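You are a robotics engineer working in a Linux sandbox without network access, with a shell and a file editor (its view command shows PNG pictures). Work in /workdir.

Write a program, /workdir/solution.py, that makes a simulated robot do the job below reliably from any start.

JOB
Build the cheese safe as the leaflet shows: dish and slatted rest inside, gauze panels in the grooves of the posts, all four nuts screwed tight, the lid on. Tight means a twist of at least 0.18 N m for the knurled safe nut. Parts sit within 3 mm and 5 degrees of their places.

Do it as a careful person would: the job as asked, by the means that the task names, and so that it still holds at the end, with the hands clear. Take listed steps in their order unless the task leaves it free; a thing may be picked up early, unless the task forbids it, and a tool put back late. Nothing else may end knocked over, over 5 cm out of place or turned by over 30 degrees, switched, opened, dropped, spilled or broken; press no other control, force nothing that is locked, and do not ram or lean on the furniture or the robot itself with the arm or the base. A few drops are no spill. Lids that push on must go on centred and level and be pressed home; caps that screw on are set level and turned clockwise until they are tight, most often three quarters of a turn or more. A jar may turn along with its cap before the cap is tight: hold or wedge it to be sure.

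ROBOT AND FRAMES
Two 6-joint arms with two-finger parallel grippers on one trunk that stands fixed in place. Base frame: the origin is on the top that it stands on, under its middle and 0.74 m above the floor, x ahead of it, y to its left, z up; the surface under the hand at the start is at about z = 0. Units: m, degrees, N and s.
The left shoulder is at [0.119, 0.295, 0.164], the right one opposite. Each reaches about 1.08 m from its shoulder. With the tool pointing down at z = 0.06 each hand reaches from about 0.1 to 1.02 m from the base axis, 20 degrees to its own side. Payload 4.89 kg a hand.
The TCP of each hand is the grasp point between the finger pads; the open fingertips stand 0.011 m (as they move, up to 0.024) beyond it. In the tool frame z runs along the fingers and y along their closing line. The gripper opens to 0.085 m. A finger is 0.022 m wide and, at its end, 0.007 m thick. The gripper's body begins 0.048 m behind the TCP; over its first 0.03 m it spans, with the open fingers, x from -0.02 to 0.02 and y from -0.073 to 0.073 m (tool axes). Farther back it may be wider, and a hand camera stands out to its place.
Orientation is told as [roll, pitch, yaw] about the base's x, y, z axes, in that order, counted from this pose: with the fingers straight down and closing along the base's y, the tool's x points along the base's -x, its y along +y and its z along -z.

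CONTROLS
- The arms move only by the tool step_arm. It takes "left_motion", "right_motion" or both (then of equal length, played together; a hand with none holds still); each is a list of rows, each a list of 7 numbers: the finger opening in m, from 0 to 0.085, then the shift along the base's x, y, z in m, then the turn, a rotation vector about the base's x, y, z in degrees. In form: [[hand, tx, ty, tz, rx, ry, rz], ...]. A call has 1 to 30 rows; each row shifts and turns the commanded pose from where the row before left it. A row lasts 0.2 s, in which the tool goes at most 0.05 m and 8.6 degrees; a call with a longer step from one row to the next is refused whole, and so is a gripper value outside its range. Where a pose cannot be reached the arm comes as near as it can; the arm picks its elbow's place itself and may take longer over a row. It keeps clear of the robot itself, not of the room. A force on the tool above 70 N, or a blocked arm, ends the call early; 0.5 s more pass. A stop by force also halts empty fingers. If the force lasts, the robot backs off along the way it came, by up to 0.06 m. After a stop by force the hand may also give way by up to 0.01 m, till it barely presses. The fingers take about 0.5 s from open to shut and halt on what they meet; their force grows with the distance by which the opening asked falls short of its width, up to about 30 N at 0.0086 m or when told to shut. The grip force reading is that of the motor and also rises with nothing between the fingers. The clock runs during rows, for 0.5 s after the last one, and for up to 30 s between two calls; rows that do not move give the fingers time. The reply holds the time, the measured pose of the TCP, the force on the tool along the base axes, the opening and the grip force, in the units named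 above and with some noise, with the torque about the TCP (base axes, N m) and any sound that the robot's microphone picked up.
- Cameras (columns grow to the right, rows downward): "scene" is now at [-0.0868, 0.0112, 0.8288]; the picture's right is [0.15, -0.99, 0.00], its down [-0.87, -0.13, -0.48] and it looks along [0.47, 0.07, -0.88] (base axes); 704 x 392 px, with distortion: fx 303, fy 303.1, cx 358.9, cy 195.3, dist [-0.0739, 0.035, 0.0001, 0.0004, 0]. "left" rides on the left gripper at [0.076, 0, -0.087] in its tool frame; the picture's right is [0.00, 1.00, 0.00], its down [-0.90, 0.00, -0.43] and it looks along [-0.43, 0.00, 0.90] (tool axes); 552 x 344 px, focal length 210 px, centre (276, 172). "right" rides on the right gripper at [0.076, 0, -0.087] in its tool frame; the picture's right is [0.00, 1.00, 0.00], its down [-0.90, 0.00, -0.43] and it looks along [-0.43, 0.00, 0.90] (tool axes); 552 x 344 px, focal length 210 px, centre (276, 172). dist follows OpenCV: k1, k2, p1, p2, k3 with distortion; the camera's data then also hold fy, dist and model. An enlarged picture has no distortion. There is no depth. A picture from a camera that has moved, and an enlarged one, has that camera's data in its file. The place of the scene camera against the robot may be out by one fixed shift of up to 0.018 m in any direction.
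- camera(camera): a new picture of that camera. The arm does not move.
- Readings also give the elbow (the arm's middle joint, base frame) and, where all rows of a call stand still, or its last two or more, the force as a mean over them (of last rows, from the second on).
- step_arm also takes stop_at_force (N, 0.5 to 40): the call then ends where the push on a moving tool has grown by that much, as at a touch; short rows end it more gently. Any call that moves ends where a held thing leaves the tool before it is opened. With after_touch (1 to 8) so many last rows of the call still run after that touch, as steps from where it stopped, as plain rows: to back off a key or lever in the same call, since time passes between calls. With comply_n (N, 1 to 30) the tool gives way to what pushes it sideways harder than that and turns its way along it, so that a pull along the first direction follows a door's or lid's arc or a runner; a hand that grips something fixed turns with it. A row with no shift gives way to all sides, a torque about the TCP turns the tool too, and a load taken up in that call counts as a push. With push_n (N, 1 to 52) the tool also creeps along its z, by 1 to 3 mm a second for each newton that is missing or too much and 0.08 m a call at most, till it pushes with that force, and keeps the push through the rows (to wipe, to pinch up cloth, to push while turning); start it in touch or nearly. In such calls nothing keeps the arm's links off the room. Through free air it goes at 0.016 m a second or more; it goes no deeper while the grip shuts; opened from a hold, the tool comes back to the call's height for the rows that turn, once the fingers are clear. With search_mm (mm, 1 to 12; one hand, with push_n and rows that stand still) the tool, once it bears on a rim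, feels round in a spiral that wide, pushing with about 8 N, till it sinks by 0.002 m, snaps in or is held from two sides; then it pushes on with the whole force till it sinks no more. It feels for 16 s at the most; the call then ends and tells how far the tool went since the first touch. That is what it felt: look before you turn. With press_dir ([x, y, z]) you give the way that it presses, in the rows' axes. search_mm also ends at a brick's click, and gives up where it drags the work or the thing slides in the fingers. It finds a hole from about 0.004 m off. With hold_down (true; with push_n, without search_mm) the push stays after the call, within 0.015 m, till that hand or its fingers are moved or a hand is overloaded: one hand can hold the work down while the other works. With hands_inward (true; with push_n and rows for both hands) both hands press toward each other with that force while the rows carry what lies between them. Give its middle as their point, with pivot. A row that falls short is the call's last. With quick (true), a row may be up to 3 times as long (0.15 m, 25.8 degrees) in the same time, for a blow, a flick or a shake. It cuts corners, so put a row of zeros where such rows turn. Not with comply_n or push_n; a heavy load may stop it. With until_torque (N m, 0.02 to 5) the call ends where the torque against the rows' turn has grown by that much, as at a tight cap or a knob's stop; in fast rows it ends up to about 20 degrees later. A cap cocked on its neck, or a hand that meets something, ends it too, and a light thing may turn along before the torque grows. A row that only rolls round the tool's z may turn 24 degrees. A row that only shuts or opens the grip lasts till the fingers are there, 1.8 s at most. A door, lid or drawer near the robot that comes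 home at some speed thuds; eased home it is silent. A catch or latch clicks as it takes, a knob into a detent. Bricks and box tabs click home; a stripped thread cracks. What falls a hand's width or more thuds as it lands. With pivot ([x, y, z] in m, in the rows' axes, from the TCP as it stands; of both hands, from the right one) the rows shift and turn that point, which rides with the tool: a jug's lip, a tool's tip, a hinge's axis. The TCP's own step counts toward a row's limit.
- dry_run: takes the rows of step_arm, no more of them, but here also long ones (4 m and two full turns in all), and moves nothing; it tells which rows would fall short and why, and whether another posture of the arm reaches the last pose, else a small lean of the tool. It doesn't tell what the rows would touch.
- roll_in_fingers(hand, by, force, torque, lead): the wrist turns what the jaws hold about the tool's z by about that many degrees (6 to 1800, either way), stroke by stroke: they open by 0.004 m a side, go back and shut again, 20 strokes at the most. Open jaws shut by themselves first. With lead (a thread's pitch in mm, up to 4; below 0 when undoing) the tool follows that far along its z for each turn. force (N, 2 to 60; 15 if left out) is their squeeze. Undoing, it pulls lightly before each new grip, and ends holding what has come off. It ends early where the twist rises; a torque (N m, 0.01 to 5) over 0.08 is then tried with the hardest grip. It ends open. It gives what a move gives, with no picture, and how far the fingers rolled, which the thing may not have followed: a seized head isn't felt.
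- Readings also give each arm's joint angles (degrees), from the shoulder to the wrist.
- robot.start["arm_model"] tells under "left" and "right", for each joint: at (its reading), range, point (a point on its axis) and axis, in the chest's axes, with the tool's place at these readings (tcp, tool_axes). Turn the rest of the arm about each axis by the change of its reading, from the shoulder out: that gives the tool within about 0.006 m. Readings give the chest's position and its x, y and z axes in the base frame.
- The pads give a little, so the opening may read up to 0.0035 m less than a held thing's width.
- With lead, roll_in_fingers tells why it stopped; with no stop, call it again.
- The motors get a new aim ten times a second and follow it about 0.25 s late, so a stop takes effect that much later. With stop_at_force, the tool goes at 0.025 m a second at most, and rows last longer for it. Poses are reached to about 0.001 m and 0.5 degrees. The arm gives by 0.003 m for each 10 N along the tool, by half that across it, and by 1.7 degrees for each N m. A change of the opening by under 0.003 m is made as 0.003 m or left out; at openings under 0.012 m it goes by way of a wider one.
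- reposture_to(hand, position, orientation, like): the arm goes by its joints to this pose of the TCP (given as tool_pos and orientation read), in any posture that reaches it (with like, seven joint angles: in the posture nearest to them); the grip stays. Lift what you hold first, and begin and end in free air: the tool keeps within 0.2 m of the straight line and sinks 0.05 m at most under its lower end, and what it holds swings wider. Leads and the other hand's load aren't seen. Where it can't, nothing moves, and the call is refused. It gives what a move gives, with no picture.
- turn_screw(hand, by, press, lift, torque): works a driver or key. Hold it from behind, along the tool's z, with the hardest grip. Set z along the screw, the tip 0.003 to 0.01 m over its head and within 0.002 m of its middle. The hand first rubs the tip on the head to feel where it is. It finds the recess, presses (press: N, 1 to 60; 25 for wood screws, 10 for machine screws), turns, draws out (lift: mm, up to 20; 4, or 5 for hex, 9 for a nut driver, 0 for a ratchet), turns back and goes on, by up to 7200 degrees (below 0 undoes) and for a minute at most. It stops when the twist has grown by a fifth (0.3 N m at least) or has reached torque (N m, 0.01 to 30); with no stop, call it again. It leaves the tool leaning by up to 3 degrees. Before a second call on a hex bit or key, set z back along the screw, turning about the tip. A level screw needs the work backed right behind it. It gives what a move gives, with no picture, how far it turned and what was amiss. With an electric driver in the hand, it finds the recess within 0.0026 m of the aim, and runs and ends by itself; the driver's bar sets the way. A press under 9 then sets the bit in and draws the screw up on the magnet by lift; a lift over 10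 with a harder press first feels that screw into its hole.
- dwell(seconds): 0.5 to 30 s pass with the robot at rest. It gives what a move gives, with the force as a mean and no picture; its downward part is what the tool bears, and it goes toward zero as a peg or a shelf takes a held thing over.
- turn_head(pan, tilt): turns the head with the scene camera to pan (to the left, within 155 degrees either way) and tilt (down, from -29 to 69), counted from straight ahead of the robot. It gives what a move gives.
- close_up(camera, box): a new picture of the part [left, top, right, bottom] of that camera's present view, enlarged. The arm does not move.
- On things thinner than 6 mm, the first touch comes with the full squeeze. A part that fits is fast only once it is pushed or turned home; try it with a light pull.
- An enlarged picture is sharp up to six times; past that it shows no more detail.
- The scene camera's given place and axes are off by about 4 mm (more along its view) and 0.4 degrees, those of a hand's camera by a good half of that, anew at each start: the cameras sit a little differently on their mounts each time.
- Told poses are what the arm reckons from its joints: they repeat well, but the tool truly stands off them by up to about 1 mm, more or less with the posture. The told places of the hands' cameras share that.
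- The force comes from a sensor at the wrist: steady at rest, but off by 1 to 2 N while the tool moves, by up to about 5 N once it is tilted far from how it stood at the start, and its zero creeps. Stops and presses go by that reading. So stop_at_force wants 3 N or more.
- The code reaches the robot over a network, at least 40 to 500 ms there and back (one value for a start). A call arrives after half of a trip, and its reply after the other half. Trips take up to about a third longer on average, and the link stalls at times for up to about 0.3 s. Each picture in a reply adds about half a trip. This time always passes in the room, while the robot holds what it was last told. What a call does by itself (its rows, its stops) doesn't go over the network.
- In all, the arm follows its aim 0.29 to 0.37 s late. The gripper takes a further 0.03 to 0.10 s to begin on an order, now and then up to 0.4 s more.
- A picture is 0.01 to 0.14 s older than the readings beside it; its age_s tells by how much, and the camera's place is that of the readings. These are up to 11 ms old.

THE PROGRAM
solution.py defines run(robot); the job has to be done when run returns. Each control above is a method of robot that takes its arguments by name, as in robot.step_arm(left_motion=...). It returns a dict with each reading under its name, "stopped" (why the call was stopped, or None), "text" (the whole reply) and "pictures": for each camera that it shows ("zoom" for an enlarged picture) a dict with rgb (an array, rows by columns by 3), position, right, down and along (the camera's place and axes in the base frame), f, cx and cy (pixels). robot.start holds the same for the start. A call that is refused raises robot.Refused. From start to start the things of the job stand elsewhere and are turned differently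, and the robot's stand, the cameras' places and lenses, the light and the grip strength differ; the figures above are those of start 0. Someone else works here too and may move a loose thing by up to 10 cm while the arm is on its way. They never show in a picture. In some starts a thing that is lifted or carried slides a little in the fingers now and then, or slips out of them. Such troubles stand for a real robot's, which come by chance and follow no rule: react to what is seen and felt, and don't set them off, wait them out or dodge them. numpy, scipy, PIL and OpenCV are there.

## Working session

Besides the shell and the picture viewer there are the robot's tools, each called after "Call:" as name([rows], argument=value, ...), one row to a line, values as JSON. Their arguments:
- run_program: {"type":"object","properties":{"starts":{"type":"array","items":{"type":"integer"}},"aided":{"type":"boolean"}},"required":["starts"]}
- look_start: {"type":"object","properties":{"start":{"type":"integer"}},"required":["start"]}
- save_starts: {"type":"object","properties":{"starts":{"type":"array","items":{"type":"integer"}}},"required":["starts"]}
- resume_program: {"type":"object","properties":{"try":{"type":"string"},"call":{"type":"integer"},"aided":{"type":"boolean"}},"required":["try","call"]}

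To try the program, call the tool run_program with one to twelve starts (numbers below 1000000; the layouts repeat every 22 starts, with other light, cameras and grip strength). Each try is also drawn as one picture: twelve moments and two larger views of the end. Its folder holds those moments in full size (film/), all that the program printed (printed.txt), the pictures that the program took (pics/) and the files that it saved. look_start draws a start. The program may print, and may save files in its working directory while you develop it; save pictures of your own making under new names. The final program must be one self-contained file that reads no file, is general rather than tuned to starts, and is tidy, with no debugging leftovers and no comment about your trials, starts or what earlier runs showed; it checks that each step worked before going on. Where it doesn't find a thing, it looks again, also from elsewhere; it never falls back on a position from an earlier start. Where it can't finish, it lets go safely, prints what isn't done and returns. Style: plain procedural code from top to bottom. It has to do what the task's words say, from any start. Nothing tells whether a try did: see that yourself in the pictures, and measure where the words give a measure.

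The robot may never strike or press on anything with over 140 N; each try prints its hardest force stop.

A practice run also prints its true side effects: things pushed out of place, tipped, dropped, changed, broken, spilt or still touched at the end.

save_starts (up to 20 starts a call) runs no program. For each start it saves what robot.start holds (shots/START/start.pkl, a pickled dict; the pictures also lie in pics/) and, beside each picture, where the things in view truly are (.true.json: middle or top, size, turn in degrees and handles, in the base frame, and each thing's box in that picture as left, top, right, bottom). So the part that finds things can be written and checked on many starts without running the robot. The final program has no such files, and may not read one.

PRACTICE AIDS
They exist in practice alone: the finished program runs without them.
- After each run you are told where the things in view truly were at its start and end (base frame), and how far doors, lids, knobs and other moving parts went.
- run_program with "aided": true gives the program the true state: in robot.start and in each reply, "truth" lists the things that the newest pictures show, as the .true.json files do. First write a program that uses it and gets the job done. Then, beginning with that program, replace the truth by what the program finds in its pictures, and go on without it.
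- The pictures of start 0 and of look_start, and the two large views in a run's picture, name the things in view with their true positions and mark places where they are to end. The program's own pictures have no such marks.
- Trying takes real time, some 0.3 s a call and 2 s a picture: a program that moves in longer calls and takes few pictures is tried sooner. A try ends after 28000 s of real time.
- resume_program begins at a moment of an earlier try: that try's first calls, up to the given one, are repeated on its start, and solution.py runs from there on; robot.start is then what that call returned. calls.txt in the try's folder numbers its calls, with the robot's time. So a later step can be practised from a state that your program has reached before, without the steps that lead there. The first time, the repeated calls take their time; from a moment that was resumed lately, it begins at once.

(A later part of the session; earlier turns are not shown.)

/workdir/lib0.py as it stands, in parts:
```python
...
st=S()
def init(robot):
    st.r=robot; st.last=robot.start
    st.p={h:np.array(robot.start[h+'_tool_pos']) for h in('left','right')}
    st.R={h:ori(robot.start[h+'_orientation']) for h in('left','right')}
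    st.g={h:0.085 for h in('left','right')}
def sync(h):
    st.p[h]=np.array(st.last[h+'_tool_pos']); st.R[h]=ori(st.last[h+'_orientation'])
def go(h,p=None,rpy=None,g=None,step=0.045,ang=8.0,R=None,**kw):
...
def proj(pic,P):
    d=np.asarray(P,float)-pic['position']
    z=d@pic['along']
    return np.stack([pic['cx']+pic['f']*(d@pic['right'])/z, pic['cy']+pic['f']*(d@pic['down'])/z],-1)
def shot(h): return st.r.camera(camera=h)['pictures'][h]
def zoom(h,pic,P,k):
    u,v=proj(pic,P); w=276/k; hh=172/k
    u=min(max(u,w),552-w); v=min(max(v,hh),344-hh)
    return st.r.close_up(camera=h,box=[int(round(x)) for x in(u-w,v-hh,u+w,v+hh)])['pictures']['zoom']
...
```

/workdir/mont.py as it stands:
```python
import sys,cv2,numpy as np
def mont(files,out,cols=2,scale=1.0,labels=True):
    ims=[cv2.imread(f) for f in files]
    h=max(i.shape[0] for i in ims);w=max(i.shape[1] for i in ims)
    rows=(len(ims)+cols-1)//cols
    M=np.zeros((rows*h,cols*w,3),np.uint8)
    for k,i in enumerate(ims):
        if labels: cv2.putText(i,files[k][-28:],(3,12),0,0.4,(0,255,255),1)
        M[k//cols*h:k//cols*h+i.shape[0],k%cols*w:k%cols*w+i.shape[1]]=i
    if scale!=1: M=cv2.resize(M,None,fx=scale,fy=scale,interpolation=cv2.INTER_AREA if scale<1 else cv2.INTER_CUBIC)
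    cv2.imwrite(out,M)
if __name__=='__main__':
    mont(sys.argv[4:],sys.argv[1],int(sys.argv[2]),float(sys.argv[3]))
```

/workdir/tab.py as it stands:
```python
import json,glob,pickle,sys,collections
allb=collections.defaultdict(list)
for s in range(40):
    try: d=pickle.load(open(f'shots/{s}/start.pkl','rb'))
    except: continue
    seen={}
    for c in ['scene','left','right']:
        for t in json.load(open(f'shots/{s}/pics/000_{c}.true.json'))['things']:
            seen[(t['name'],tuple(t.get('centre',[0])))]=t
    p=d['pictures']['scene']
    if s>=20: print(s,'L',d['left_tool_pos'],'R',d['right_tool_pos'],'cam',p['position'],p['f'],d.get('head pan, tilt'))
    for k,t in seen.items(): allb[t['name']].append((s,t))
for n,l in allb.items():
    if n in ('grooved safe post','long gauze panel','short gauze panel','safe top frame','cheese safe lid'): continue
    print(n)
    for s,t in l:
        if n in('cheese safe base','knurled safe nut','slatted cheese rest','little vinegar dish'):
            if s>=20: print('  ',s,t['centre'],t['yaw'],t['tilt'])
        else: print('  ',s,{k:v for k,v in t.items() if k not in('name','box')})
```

Call:
run_program(starts=[0])

```text
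start 0: the program ran to its end; ended at 65 s after 61 calls; force stops 0; side effects: cs leaflet is still touched; picture: runs/005_start0/film.png
truly, at the start (base frame, m): cheese safe base middle [0.189, 0.101, 0.08], turned -86.0 degrees; grooved safe post middle [0.225, 0.352, 0.066], turned 90.0 degrees; grooved safe post middle [0.225, 0.286, 0.066], turned 90.0 degrees; long gauze panel middle [0.375, 0.385, 0.063], turned -90.0 degrees; long gauze panel middle [0.44, 0.385, 0.063], turned -90.0 degrees; short gauze panel middle [0.305, 0.454, 0.063], turned -90.0 degrees; short gauze panel middle [0.305, 0.316, 0.063], turned -90.0 degrees; little vinegar dish middle [0.581, 0.27, 0.015], turned -147.0 degrees; slatted cheese rest middle [0.567, 0.452, 0.03], turned -89.0 degrees; safe top frame middle [0.386, -0.285, 0.024], turned -90.0 degrees; cheese safe lid middle [0.242, -0.233, 0.03], turned -90.0 degrees; knurled safe nut middle [0.149, -0.229, 0.009], turned 124.0 degrees; knurled safe nut middle [0.205, -0.401, 0.017], turned 96.0 degrees; knurled safe nut middle [0.271, -0.347, 0.017], turned -90.0 degrees; knurled safe nut middle [0.271, -0.399, 0.017], turned -90.0 degrees; safe shelf board middle [0.568, 0.41, 0.004], turned -89.0 degrees
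truly, at the end (base frame, m): cheese safe base middle [0.189, 0.101, 0.08], turned -86.0 degrees; grooved safe post middle [0.242, 0.495, 0.066], turned 89.0 degrees; grooved safe post middle [0.25, 0.373, 0.068], turned 89.0 degrees; grooved safe post middle [0.239, 0.297, 0.066], turned 89.0 degrees; long gauze panel middle [0.387, 0.394, 0.063], turned -91.0 degrees; long gauze panel middle [0.452, 0.393, 0.063], turned -91.0 degrees; short gauze panel middle [0.319, 0.464, 0.063], turned -91.0 degrees; short gauze panel middle [0.316, 0.326, 0.063], turned -91.0 degrees; little vinegar dish middle [0.581, 0.27, 0.015], turned -147.0 degrees; slatted cheese rest middle [0.567, 0.452, 0.03], turned -89.0 degrees; safe top frame middle [0.386, -0.285, 0.024], turned -90.0 degrees; cheese safe lid middle [0.242, -0.233, 0.03], turned -90.0 degrees; knurled safe nut middle [0.149, -0.229, 0.009], turned 124.0 degrees; knurled safe nut middle [0.205, -0.401, 0.017], turned 96.0 degrees; knurled safe nut middle [0.271, -0.347, 0.017], turned -90.0 degrees; knurled safe nut middle [0.271, -0.399, 0.017], turned -90.0 degrees
aim right [np.float64(0.189), np.float64(0.101), 0.016] [0.248 0.105 0.215]
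aim right [np.float64(0.189), np.float64(0.101), 0.016] [0.185 0.16  0.215]
aim right [np.float64(0.25548070802128137), np.float64(0.010416803649964213), 0.12] [0.255 0.001 0.218]
aim right [0.271, -0.37, 0.02] [ 0.327 -0.37   0.081]
aim right [0.149, -0.229, 0.01] [ 0.177 -0.245  0.12 ]
aim right [0.386, -0.285, 0.03] [ 0.466 -0.285  0.179]
aim left [0.225, 0.352, 0.124] [0.283 0.352 0.183]
aim left [0.305, 0.45, 0.06] [0.305 0.479 0.218]
aim left [0.567, 0.452, 0.05] [0.625 0.452 0.129]
aim left [0.581, 0.27, 0.015] [0.625 0.27  0.085]
aim left [0.567, 0.452, 0.03] [0.595 0.475 0.158]
```

```bash
cd /workdir; ls runs/005_start0/pics/*.png | xargs -n1 basename | tr '\n' ' '; P=runs/005_start0/pics; python3 mont.py v/a.png 3 1 $(ls $P/*.png | tail -n +4 | head -12);  python3 mont.py v/b.png 3 1 $(ls $P/*.png | tail -n +16 | head -12); python3 mont.py v/c.png 3 1 $(ls $P/*.png | tail -n +28 | head -12)
```

```text
000_left.png 000_right.png 000_scene.png 004_right.png 005_zoom.png 006_zoom.png 008_zoom.png 009_zoom.png 010_zoom.png 011_zoom.png 015_right.png 016_zoom.png 021_right.png 022_zoom.png 023_zoom.png 028_right.png 029_zoom.png 033_right.png 034_zoom.png 035_zoom.png 040_right.png 041_zoom.png 045_left.png 046_zoom.png 047_zoom.png 052_left.png 053_zoom.png 054_zoom.png 059_left.png 060_zoom.png 064_left.png 065_zoom.png 070_left.png 071_zoom.png 072_zoom.png 
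```

View /workdir/v/a.png

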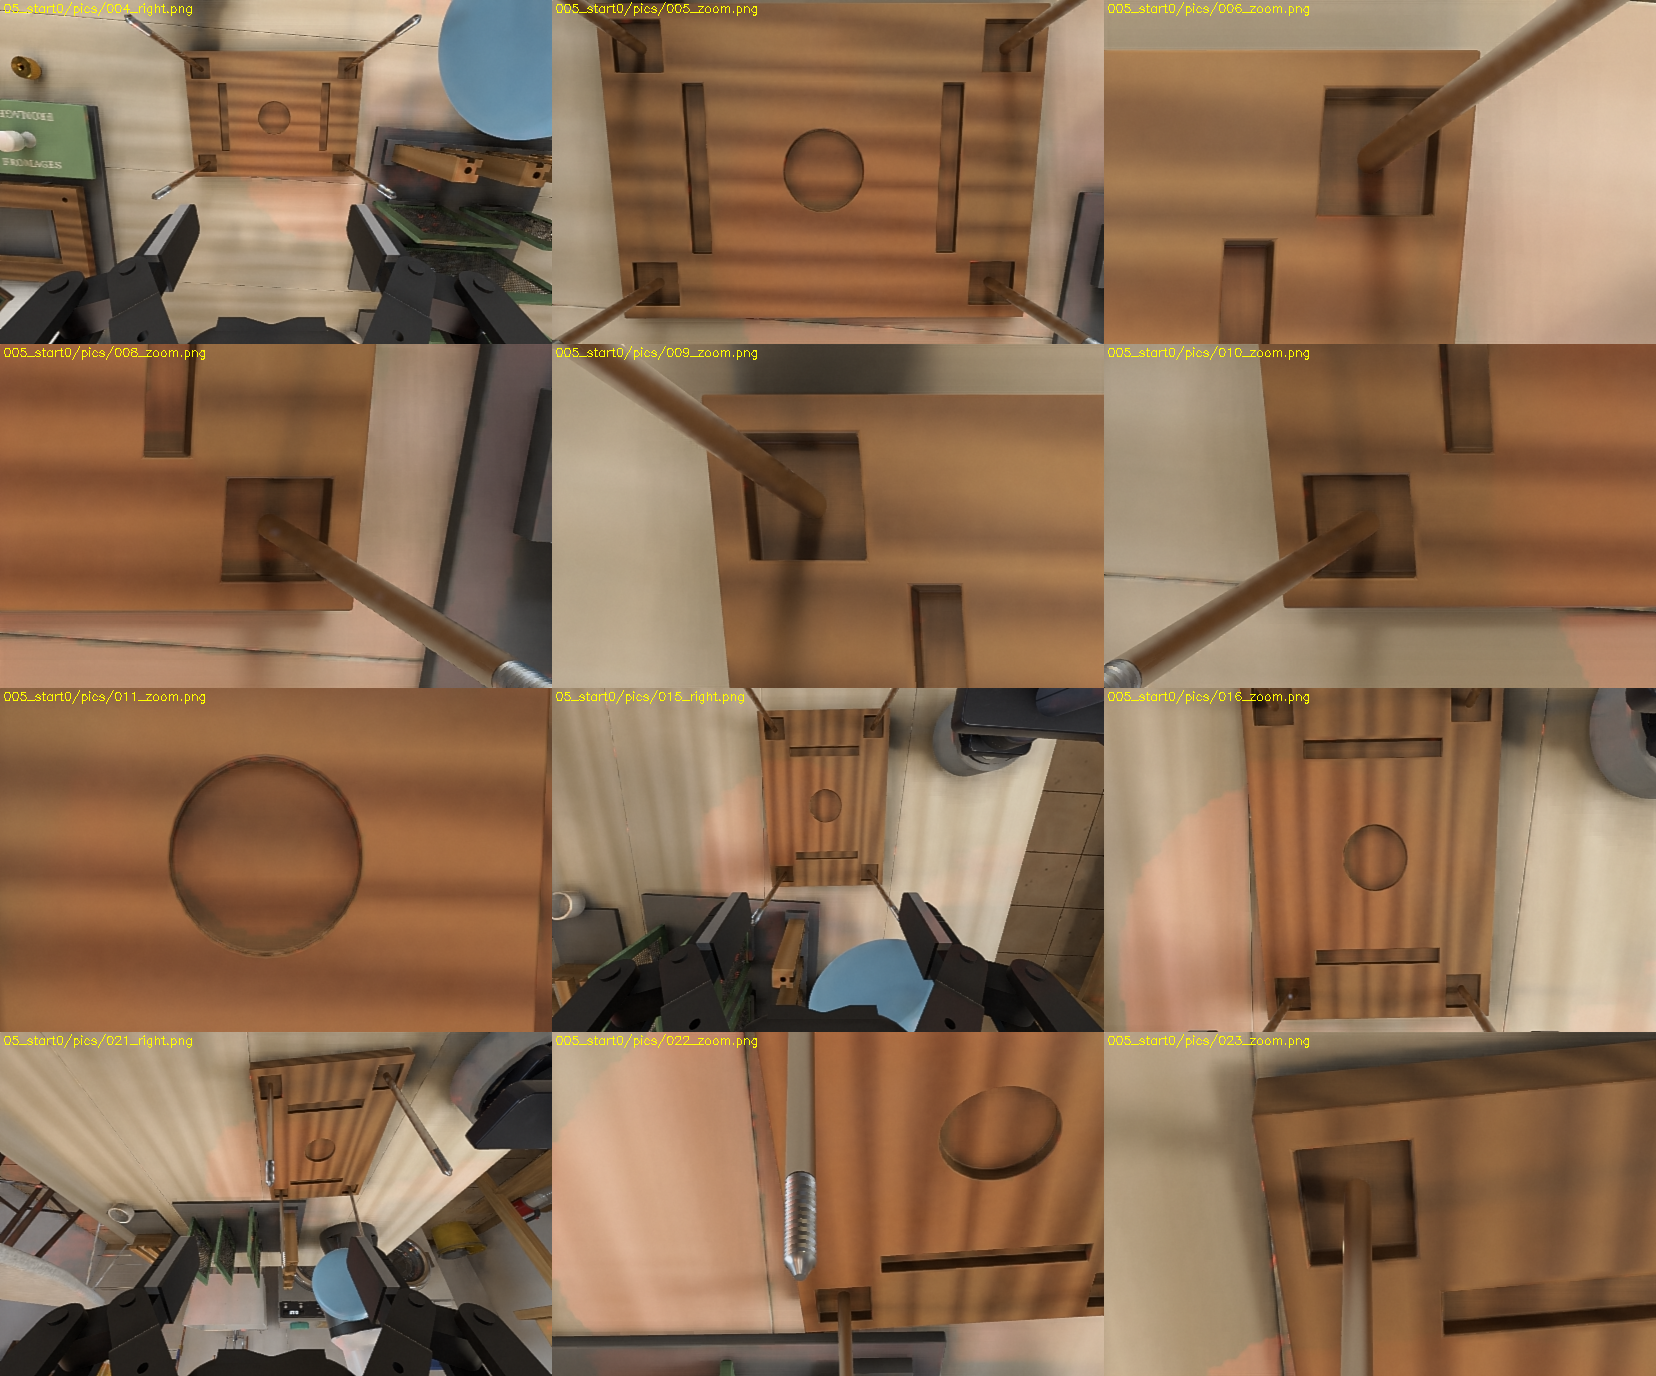

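View /workdir/v/b.png

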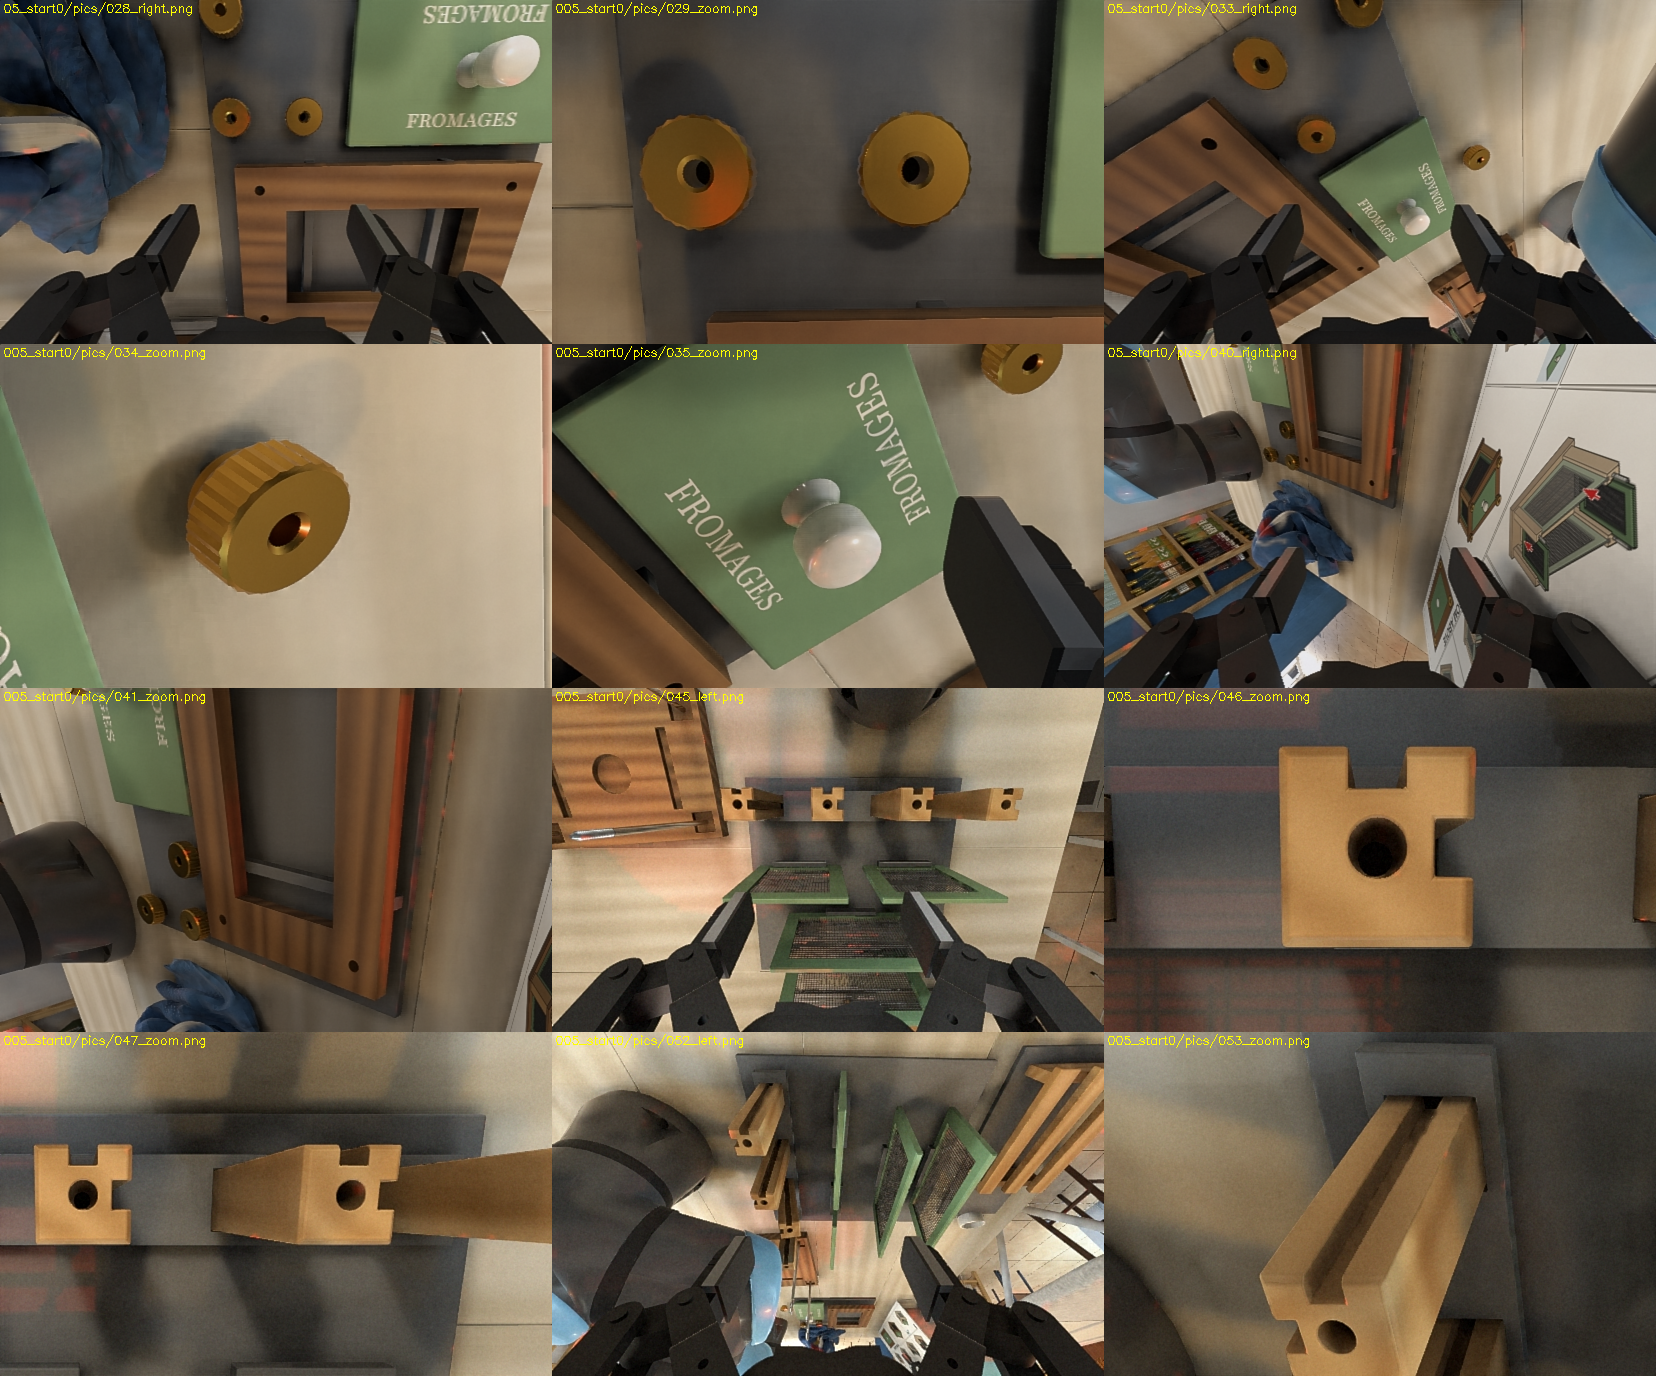

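View /workdir/v/c.png

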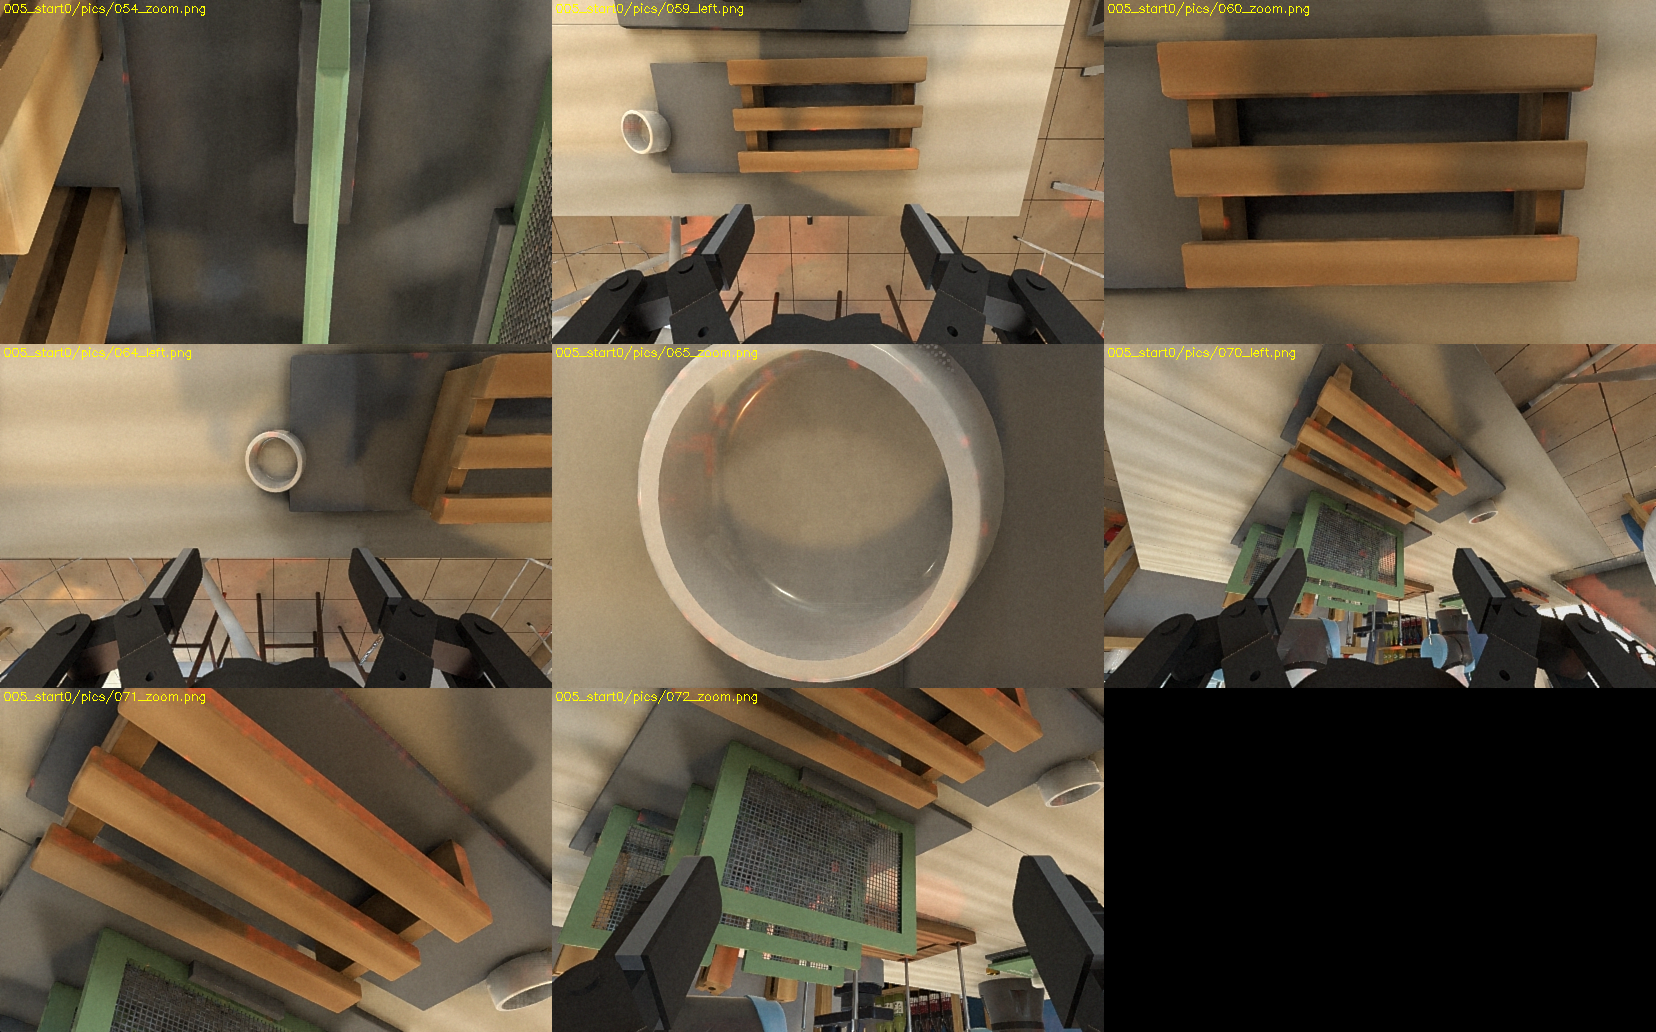

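```bash
cd /workdir; cat > dev.py <<'E'
import json,cv2,numpy as np,glob,os
def load(path):
    path=path.replace('.png','')
    d=json.load(open(path+'.json'))
    d={k:(np.array(v) if isinstance(v,list) else v) for k,v in d.items()}
    d['rgb']=cv2.imread(path+'.png')[:,:,::-1].copy()
    return d
def back(pic,uv,z):
    uv=np.atleast_2d(np.array(uv,float))
    r=pic['along']+((uv[:,:1]-pic['cx'])*pic['right']+(uv[:,1:]-pic['cy'])*pic['down'])/pic['f']
    return pic['position']+r*((z-pic['position'][2])/r[:,2:])
def proj(pic,P):
    d=np.asarray(P,float)-pic['position']; z=d@pic['along']
    return np.stack([pic['cx']+pic['f']*(d@pic['right'])/z, pic['cy']+pic['f']*(d@pic['down'])/z],-1)
def rect(pic,c,ex,ey,w,h,res,grid=None):
    """picture on the plane through c spanned by ex (right), ey (down); w,h,res,grid in mm"""
    X,Y=np.meshgrid(np.arange(-w/2,w/2,res),np.arange(-h/2,h/2,res))
    P=np.array(c)+X[...,None]*1e-3*np.array(ex)+Y[...,None]*1e-3*np.array(ey)
    uv=proj(pic,P).astype(np.float32)-0.5
    im=cv2.remap(pic['rgb'][:,:,::-1],uv[...,0],uv[...,1],cv2.INTER_CUBIC)
    if grid:
        H,W=im.shape[:2]
        for k in range(-int(w/2/grid),int(w/2/grid)+1):
            x=int(round((k*grid+w/2)/res)); 
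            for y in range(-int(h/2/grid),int(h/2/grid)+1): cv2.circle(im,(x,int(round((y*grid+h/2)/res))),1,(255,255,0) if (k%5 or y%5) else (0,0,255),-1)
    return im
E
python3 -c "
from dev import *
P='runs/005_start0/pics/'
a=np.radians(-86); ex=np.array([np.cos(a),np.sin(a),0]); ey=np.array([np.sin(a),-np.cos(a),0])
p=load(P+'005_zoom')
for z in (0.016,0.014):
  print(z)
  for uv in [(46,3),(497,3),(472,316),(74,318)]: 
    w=back(p,uv,z)[0]-[0.189,0.101,0]; print(round(w@ex*1e3,1),round(w@ey*1e3,1))
im=rect(p,[0.189,0.101,0.016],ex,ey,250,180,0.2,5)
cv2.imwrite('v/a.png',im)
p=load(P+'046_zoom'); i1=rect(p,[0.225,0.352,0.124],[0,1,0],[1,0,0],36,36,0.06,1)
p=load(P+'029_zoom'); i2=rect(p,[0.271,-0.347,0.025],[0,1,0],[1,0,0],36,36,0.06,1)
cv2.imwrite('v/b.png',np.hstack([i1,i2]))
"
```

```text
0.016
117.9 84.6
-114.3 83.8
-115.3 -82.8
119.2 -83.0
0.014
118.7 85.2
-115.1 84.4
-116.0 -83.3
120.0 -83.5
```

View /workdir/v/a.png

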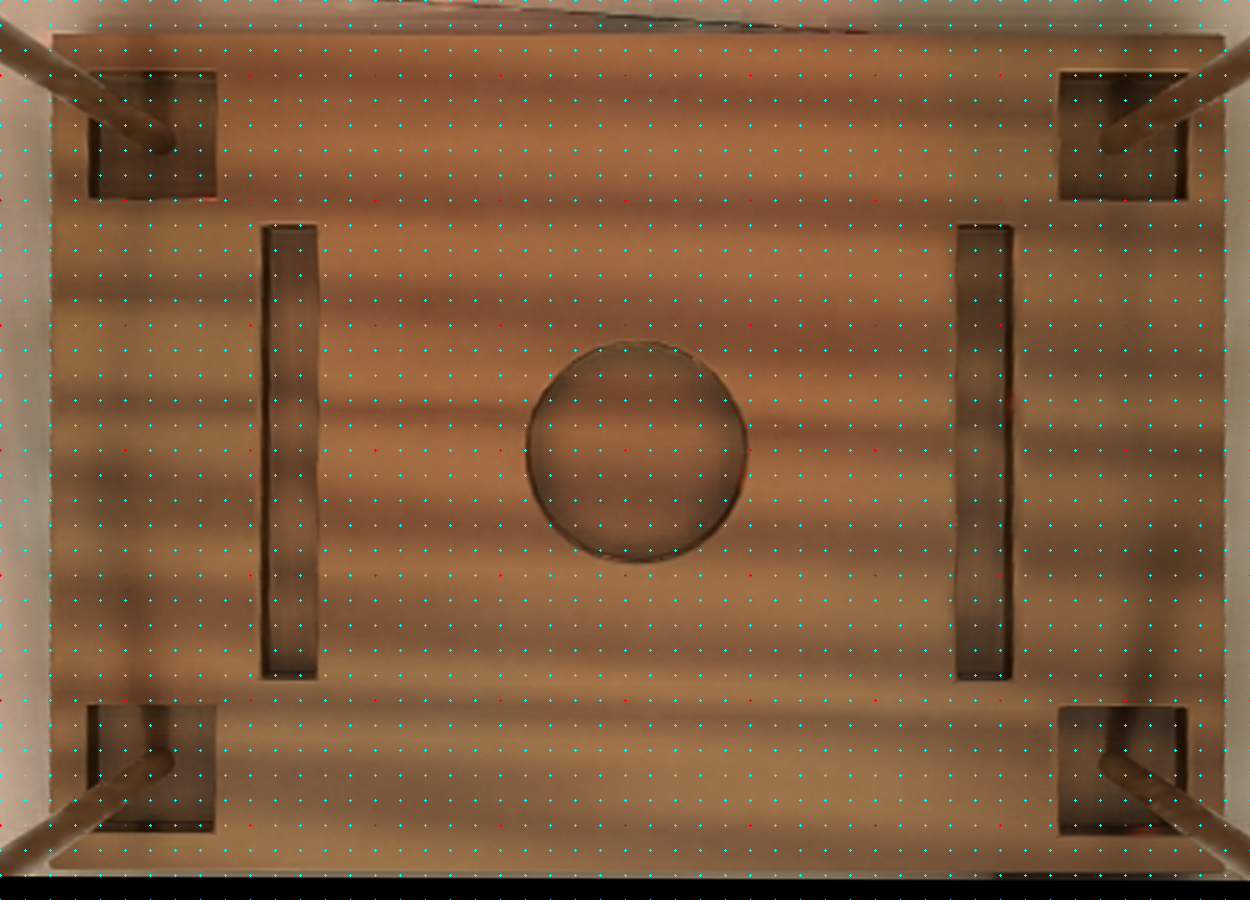

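View /workdir/v/b.png

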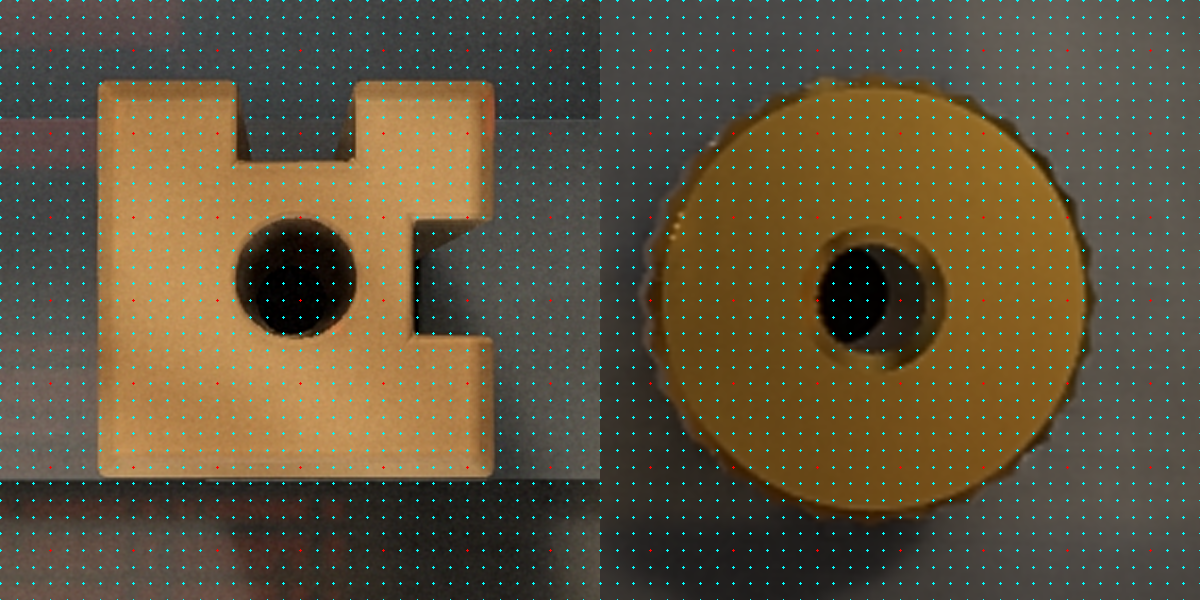

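```bash
cd /workdir; cat lib0.py > solution.py; cat >> solution.py <<'E'
def P(tag,h):
    r=st.last; print(tag,r['clock'],r[h+'_tool_pos'],r[h+'_orientation'],'F',r[h+'_force'],'T',r[h+'_torque'],'w',r[h+'_grip_width'],r[h+'_grasp_force'],r['stopped'])
def run(robot):
    init(robot)
    t=time.time()
    go('left',[0.5,0.25,0.28],[0,0,0])
    go('right',[0.5,-0.05,0.38],[0,0,90])
    go('right',[0.5,0.0,0.38],[0,-64.5,90])
    pic=shot('right'); zoom('right',pic,[0.5,0.25,0.36],1.7);P('a','left')
    go('left',[0.5,0.25,0.28],[0,0,90])
    zoom('right',pic,[0.5,0.25,0.36],1.7);P('b','left')
    go('left',g=0.03); robot.dwell(seconds=0.5)
    zoom('right',pic,[0.5,0.25,0.36],1.7);P('c','left')
    go('left',g=0.0); robot.dwell(seconds=0.5)
    zoom('right',pic,[0.5,0.25,0.36],1.7);P('d','left')
    shot('left')
    go('left',[0.5,0.45,0.28],[0,0,0],g=0.085)
    go('right',[0.4,0.0,0.3],[0,0,0])
    a=np.radians(-86);c,s=np.cos(a),np.sin(a)
    B=lambda x,y,z:[0.189+c*x-s*y,0.101+s*x+c*y,z]
    go('right',B(0.042,0,0.25),[0,0,4],g=0.0)
    go('right',B(0.042,0,0.06));P('above','right')
    go('right',B(0.042,0,0.035),step=0.001,stop_at_force=4);P('top','right')
    go('right',B(0.042,0,0.06),g=0.044);P('up','right')
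    go('right',B(0.042,0,0.055),g=0.044);P('up','right')
    shot('right')
    go('right',B(0.042,0,0.028),step=0.001,stop_at_force=4);P('in','right')
    sync('right')
    go('right',st.p['right']+[0,0,0.0008]);P('in','right')
    go('right',g=0.0);P('grip','right')
    shot('right')
    p=st.p['right'].copy()
    go('right',p+[0.09,-0.03,0],step=0.008);P('drag','right')
    go('right',p+[0.18,-0.05,0],[0,0,50],step=0.008,ang=4);P('drag','right')
    shot('right')
    go('right',g=0.046);P('open','right')
    go('right',st.p['right']+[0,0,0.2]);P('up','right')
    shot('right')
    print('real',time.time()-t)
E
```

```text
(no output)
```

Call:
run_program(starts=[0], aided=true)

```text
start 0: the program ran to its end; ended at 56 s after 32 calls; force stops 0; side effects: none; picture: runs/006_start0/film.png
truly, at the start (base frame, m): cheese safe base middle [0.189, 0.101, 0.08], turned -86.0 degrees; grooved safe post middle [0.225, 0.352, 0.066], turned 90.0 degrees; grooved safe post middle [0.225, 0.286, 0.066], turned 90.0 degrees; long gauze panel middle [0.375, 0.385, 0.063], turned -90.0 degrees; long gauze panel middle [0.44, 0.385, 0.063], turned -90.0 degrees; short gauze panel middle [0.305, 0.454, 0.063], turned -90.0 degrees; short gauze panel middle [0.305, 0.316, 0.063], turned -90.0 degrees; little vinegar dish middle [0.581, 0.27, 0.015], turned -147.0 degrees; slatted cheese rest middle [0.567, 0.452, 0.03], turned -89.0 degrees; safe top frame middle [0.386, -0.285, 0.024], turned -90.0 degrees; cheese safe lid middle [0.242, -0.233, 0.03], turned -90.0 degrees; knurled safe nut middle [0.149, -0.229, 0.009], turned 124.0 degrees; knurled safe nut middle [0.205, -0.401, 0.017], turned 96.0 degrees; knurled safe nut middle [0.271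, -0.347, 0.017], turned -90.0 degrees; knurled safe nut middle [0.271, -0.399, 0.017], turned -90.0 degrees; safe shelf board middle [0.568, 0.41, 0.004], turned -89.0 degrees
truly, at the end (base frame, m): cheese safe base middle [0.342, 0.035, 0.08], turned -40.0 degrees; grooved safe post middle [0.225, 0.484, 0.066], turned 90.0 degrees; grooved safe post middle [0.225, 0.418, 0.066], turned 90.0 degrees; grooved safe post middle [0.225, 0.352, 0.066], turned 90.0 degrees; grooved safe post middle [0.225, 0.286, 0.066], turned 90.0 degrees; long gauze panel middle [0.375, 0.385, 0.063], turned -90.0 degrees; long gauze panel middle [0.44, 0.385, 0.063], turned -90.0 degrees; short gauze panel middle [0.305, 0.454, 0.063], turned -90.0 degrees; short gauze panel middle [0.305, 0.316, 0.063], turned -90.0 degrees; little vinegar dish middle [0.581, 0.27, 0.015], turned -147.0 degrees; slatted cheese rest middle [0.567, 0.452, 0.03], turned -89.0 degrees; safe top frame middle [0.386, -0.285, 0.024], turned -90.0 degrees; cheese safe lid middle [0.242, -0.233, 0.03], turned -90.0 degrees; knurled safe nut middle [0.149, -0.229, 0.009], turned 124.0 degrees; knurled safe nut middle [0.205, -0.401, 0.017], turned 96.0 degrees; knurled safe nut middle [0.271, -0.347, 0.017], turned -90.0 degrees
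a 7.9 [0.5003, 0.2498, 0.2804] [0.0, 0.1, 0.0] F [0.2, 0.3, -0.5] T [-0.05, 0.05, -0.01] w 0.0852 0.1 None
b 11.6 [0.5002, 0.2498, 0.2801] [0.2, 0.0, 90.0] F [0.2, 0.6, -0.4] T [-0.09, 0.03, 0.0] w 0.0852 0.1 None
c 13.3 [0.501, 0.2499, 0.2798] [0.2, 0.0, 90.0] F [0.7, 0.1, -0.2] T [-0.02, 0.11, 0.0] w 0.0304 0.0 None
d 16.0 [0.501, 0.2499, 0.2798] [0.2, 0.0, 90.0] F [0.5, 0.4, -0.2] T [-0.06, 0.09, 0.0] w 0.0 23.9 None
above 28.2 [0.1928, 0.0587, 0.0607] [-0.2, 0.0, 4.1] F [0.0, -0.6, 0.0] T [0.07, 0.0, 0.0] w 0.0 22.0 None
STOP stopped in row 18 (right hand): the force on the tool changed by as much as was asked; the commanded pose now lies on the row's line, as far along as the tool got
top 32.5 [0.1925, 0.0591, 0.0449] [-0.2, 0.0, 4.1] F [-0.4, -0.8, 1.1] T [0.09, -0.08, 0.02] w 0.0 23.2 stopped in row 18 (right hand): the force on the tool changed by as much as was asked; the commanded pose now lies on the row's line, as far along as the tool got
up 34.2 [0.1926, 0.0592, 0.0599] [-0.2, 0.0, 4.1] F [-0.1, -0.3, -0.7] T [0.03, -0.01, -0.01] w 0.0436 0.2 None
up 35.2 [0.1925, 0.0588, 0.0548] [-0.2, 0.0, 4.1] F [-0.7, -0.5, 0.1] T [0.05, -0.09, 0.01] w 0.0436 0.2 None
STOP stopped in row 22 (right hand): the force on the tool changed by as much as was asked; the commanded pose now lies on the row's line, as far along as the tool got
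in 40.4 [0.1922, 0.0595, 0.037] [-0.1, 0.0, 4.1] F [0.2, 0.8, 1.0] T [-0.03, 0.03, 0.01] w 0.044 0.7 stopped in row 22 (right hand): the force on the tool changed by as much as was asked; the commanded pose now lies on the row's line, as far along as the tool got
in 41.5 [0.1923, 0.0589, 0.0378] [-0.1, 0.0, 4.1] F [-0.4, 0.3, 0.5] T [0.09, 0.03, 0.01] w 0.044 0.1 None
grip 43.4 [0.1922, 0.059, 0.0379] [-0.1, 0.0, 4.1] F [-0.5, -1.9, 0.5] T [0.25, 0.02, 0.01] w 0.0428 30.5 None
drag 47.7 [0.2822, 0.0287, 0.0377] [-0.2, 0.0, 4.2] F [-0.5, -0.6, -1.0] T [0.05, -0.02, 0.05] w 0.0428 29.6 None
drag 51.0 [0.3728, 0.0086, 0.0374] [-0.1, 0.0, 49.8] F [-0.7, 0.0, -1.3] T [0.01, -0.21, -0.01] w 0.0428 29.4 None
open 53.8 [0.3728, 0.0085, 0.0375] [0.2, -0.3, 49.9] F [-1.0, 0.0, 0.4] T [-0.02, -0.14, 0.0] w 0.0464 0.0 None
up 55.6 [0.3724, 0.0083, 0.2379] [0.2, -0.4, 49.9] F [0.1, -1.1, -0.1] T [0.13, 0.02, 0.01] w 0.0464 0.1 None
real 74.21819996833801
```

```bash
cd /workdir; R=$(ls -d runs/* | tail -1); python3 mont.py v/a.png 3 1 $(ls $R/pics/*.png | tail -n +4 | head -12)
```

```text
(no output)
```

View /workdir/v/a.png

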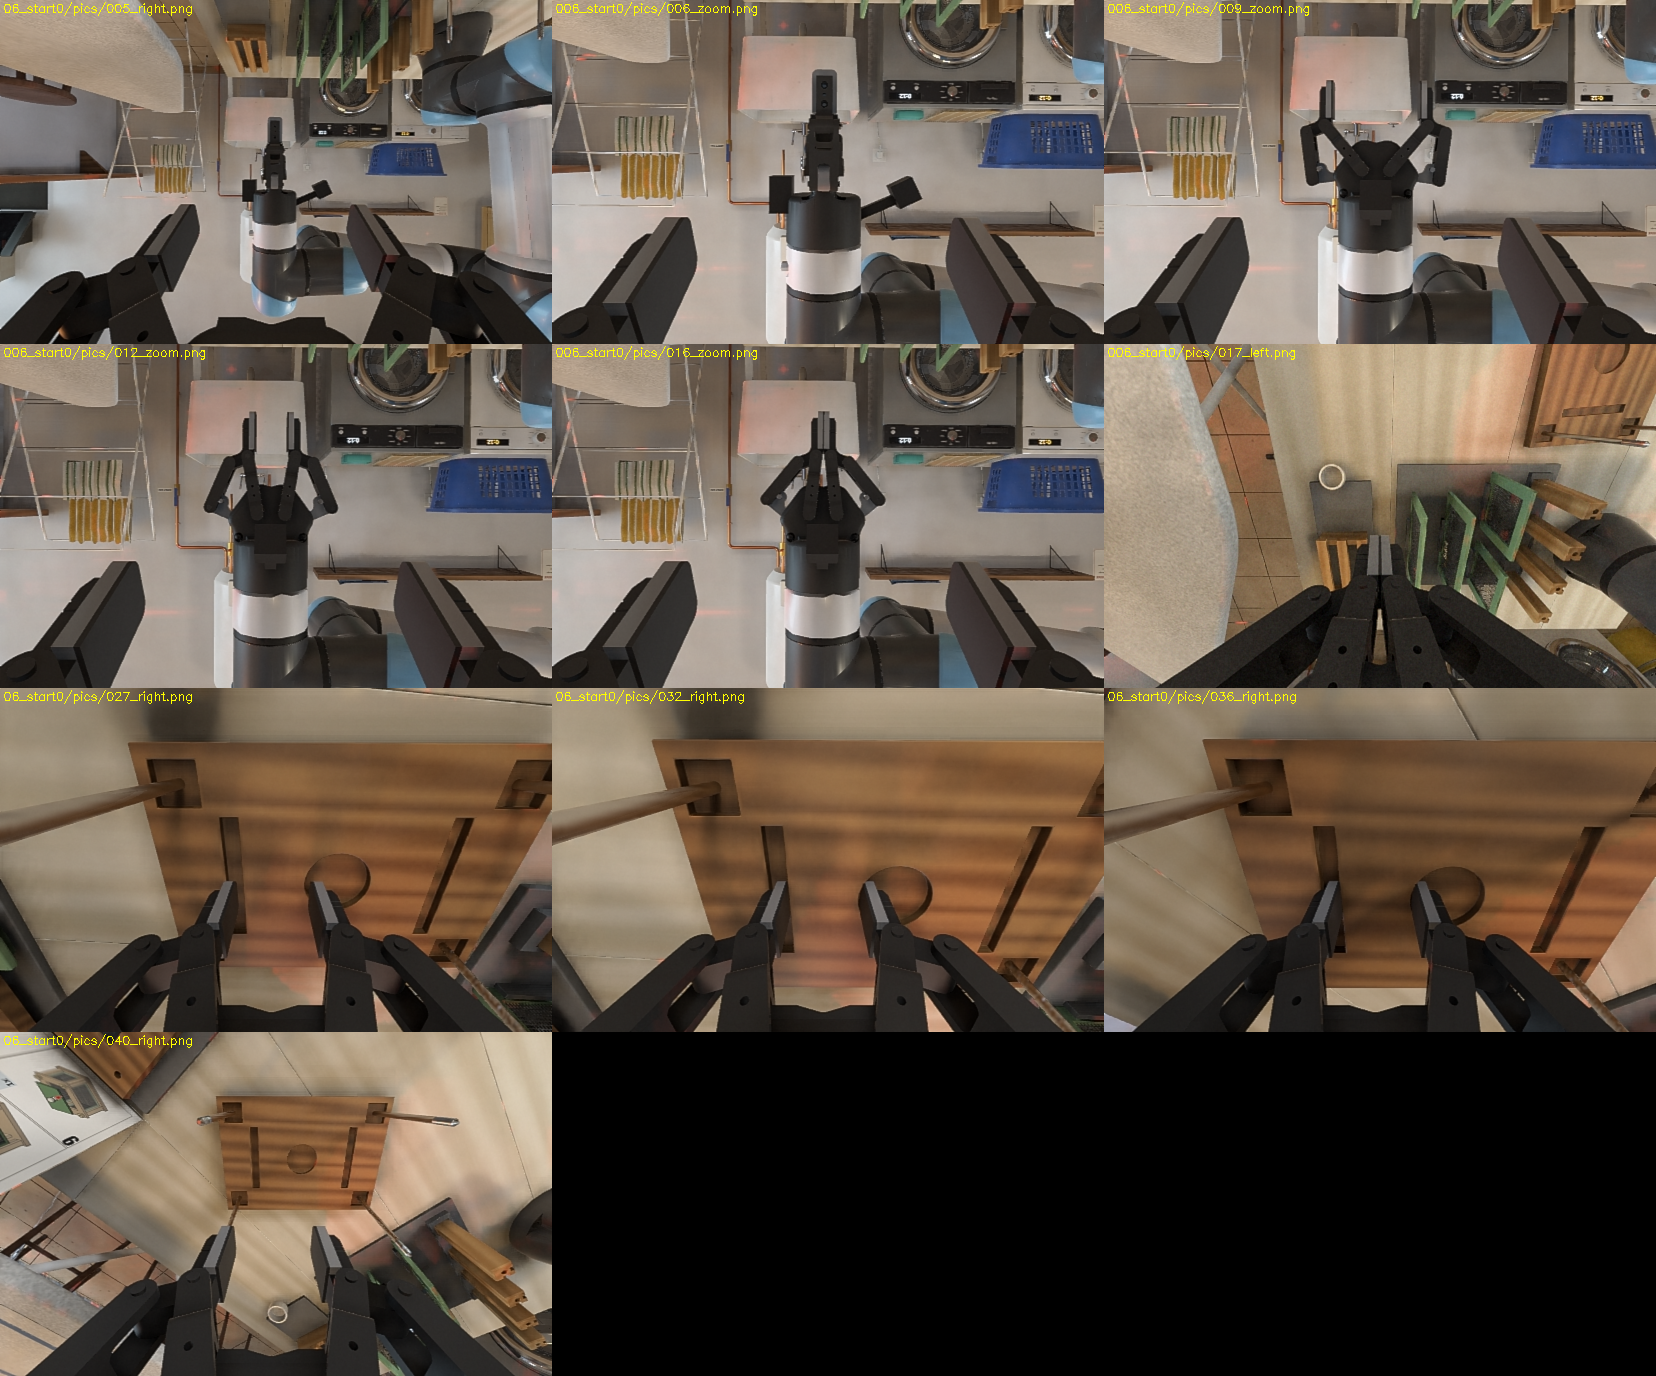

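```bash
cd /workdir
python3 -c "
from dev import *
P='runs/006_start0/pics/'
ims=[]
for n in ('006','009','012','016'):
    p=load(P+n+'_zoom'); ims.append(rect(p,[0.5,0.25,0.35],[-1,0,0],[0,0,-1],200,220,0.5,10))
cv2.imwrite('v/a.png',np.hstack(ims))
"
```

```text
(no output)
```

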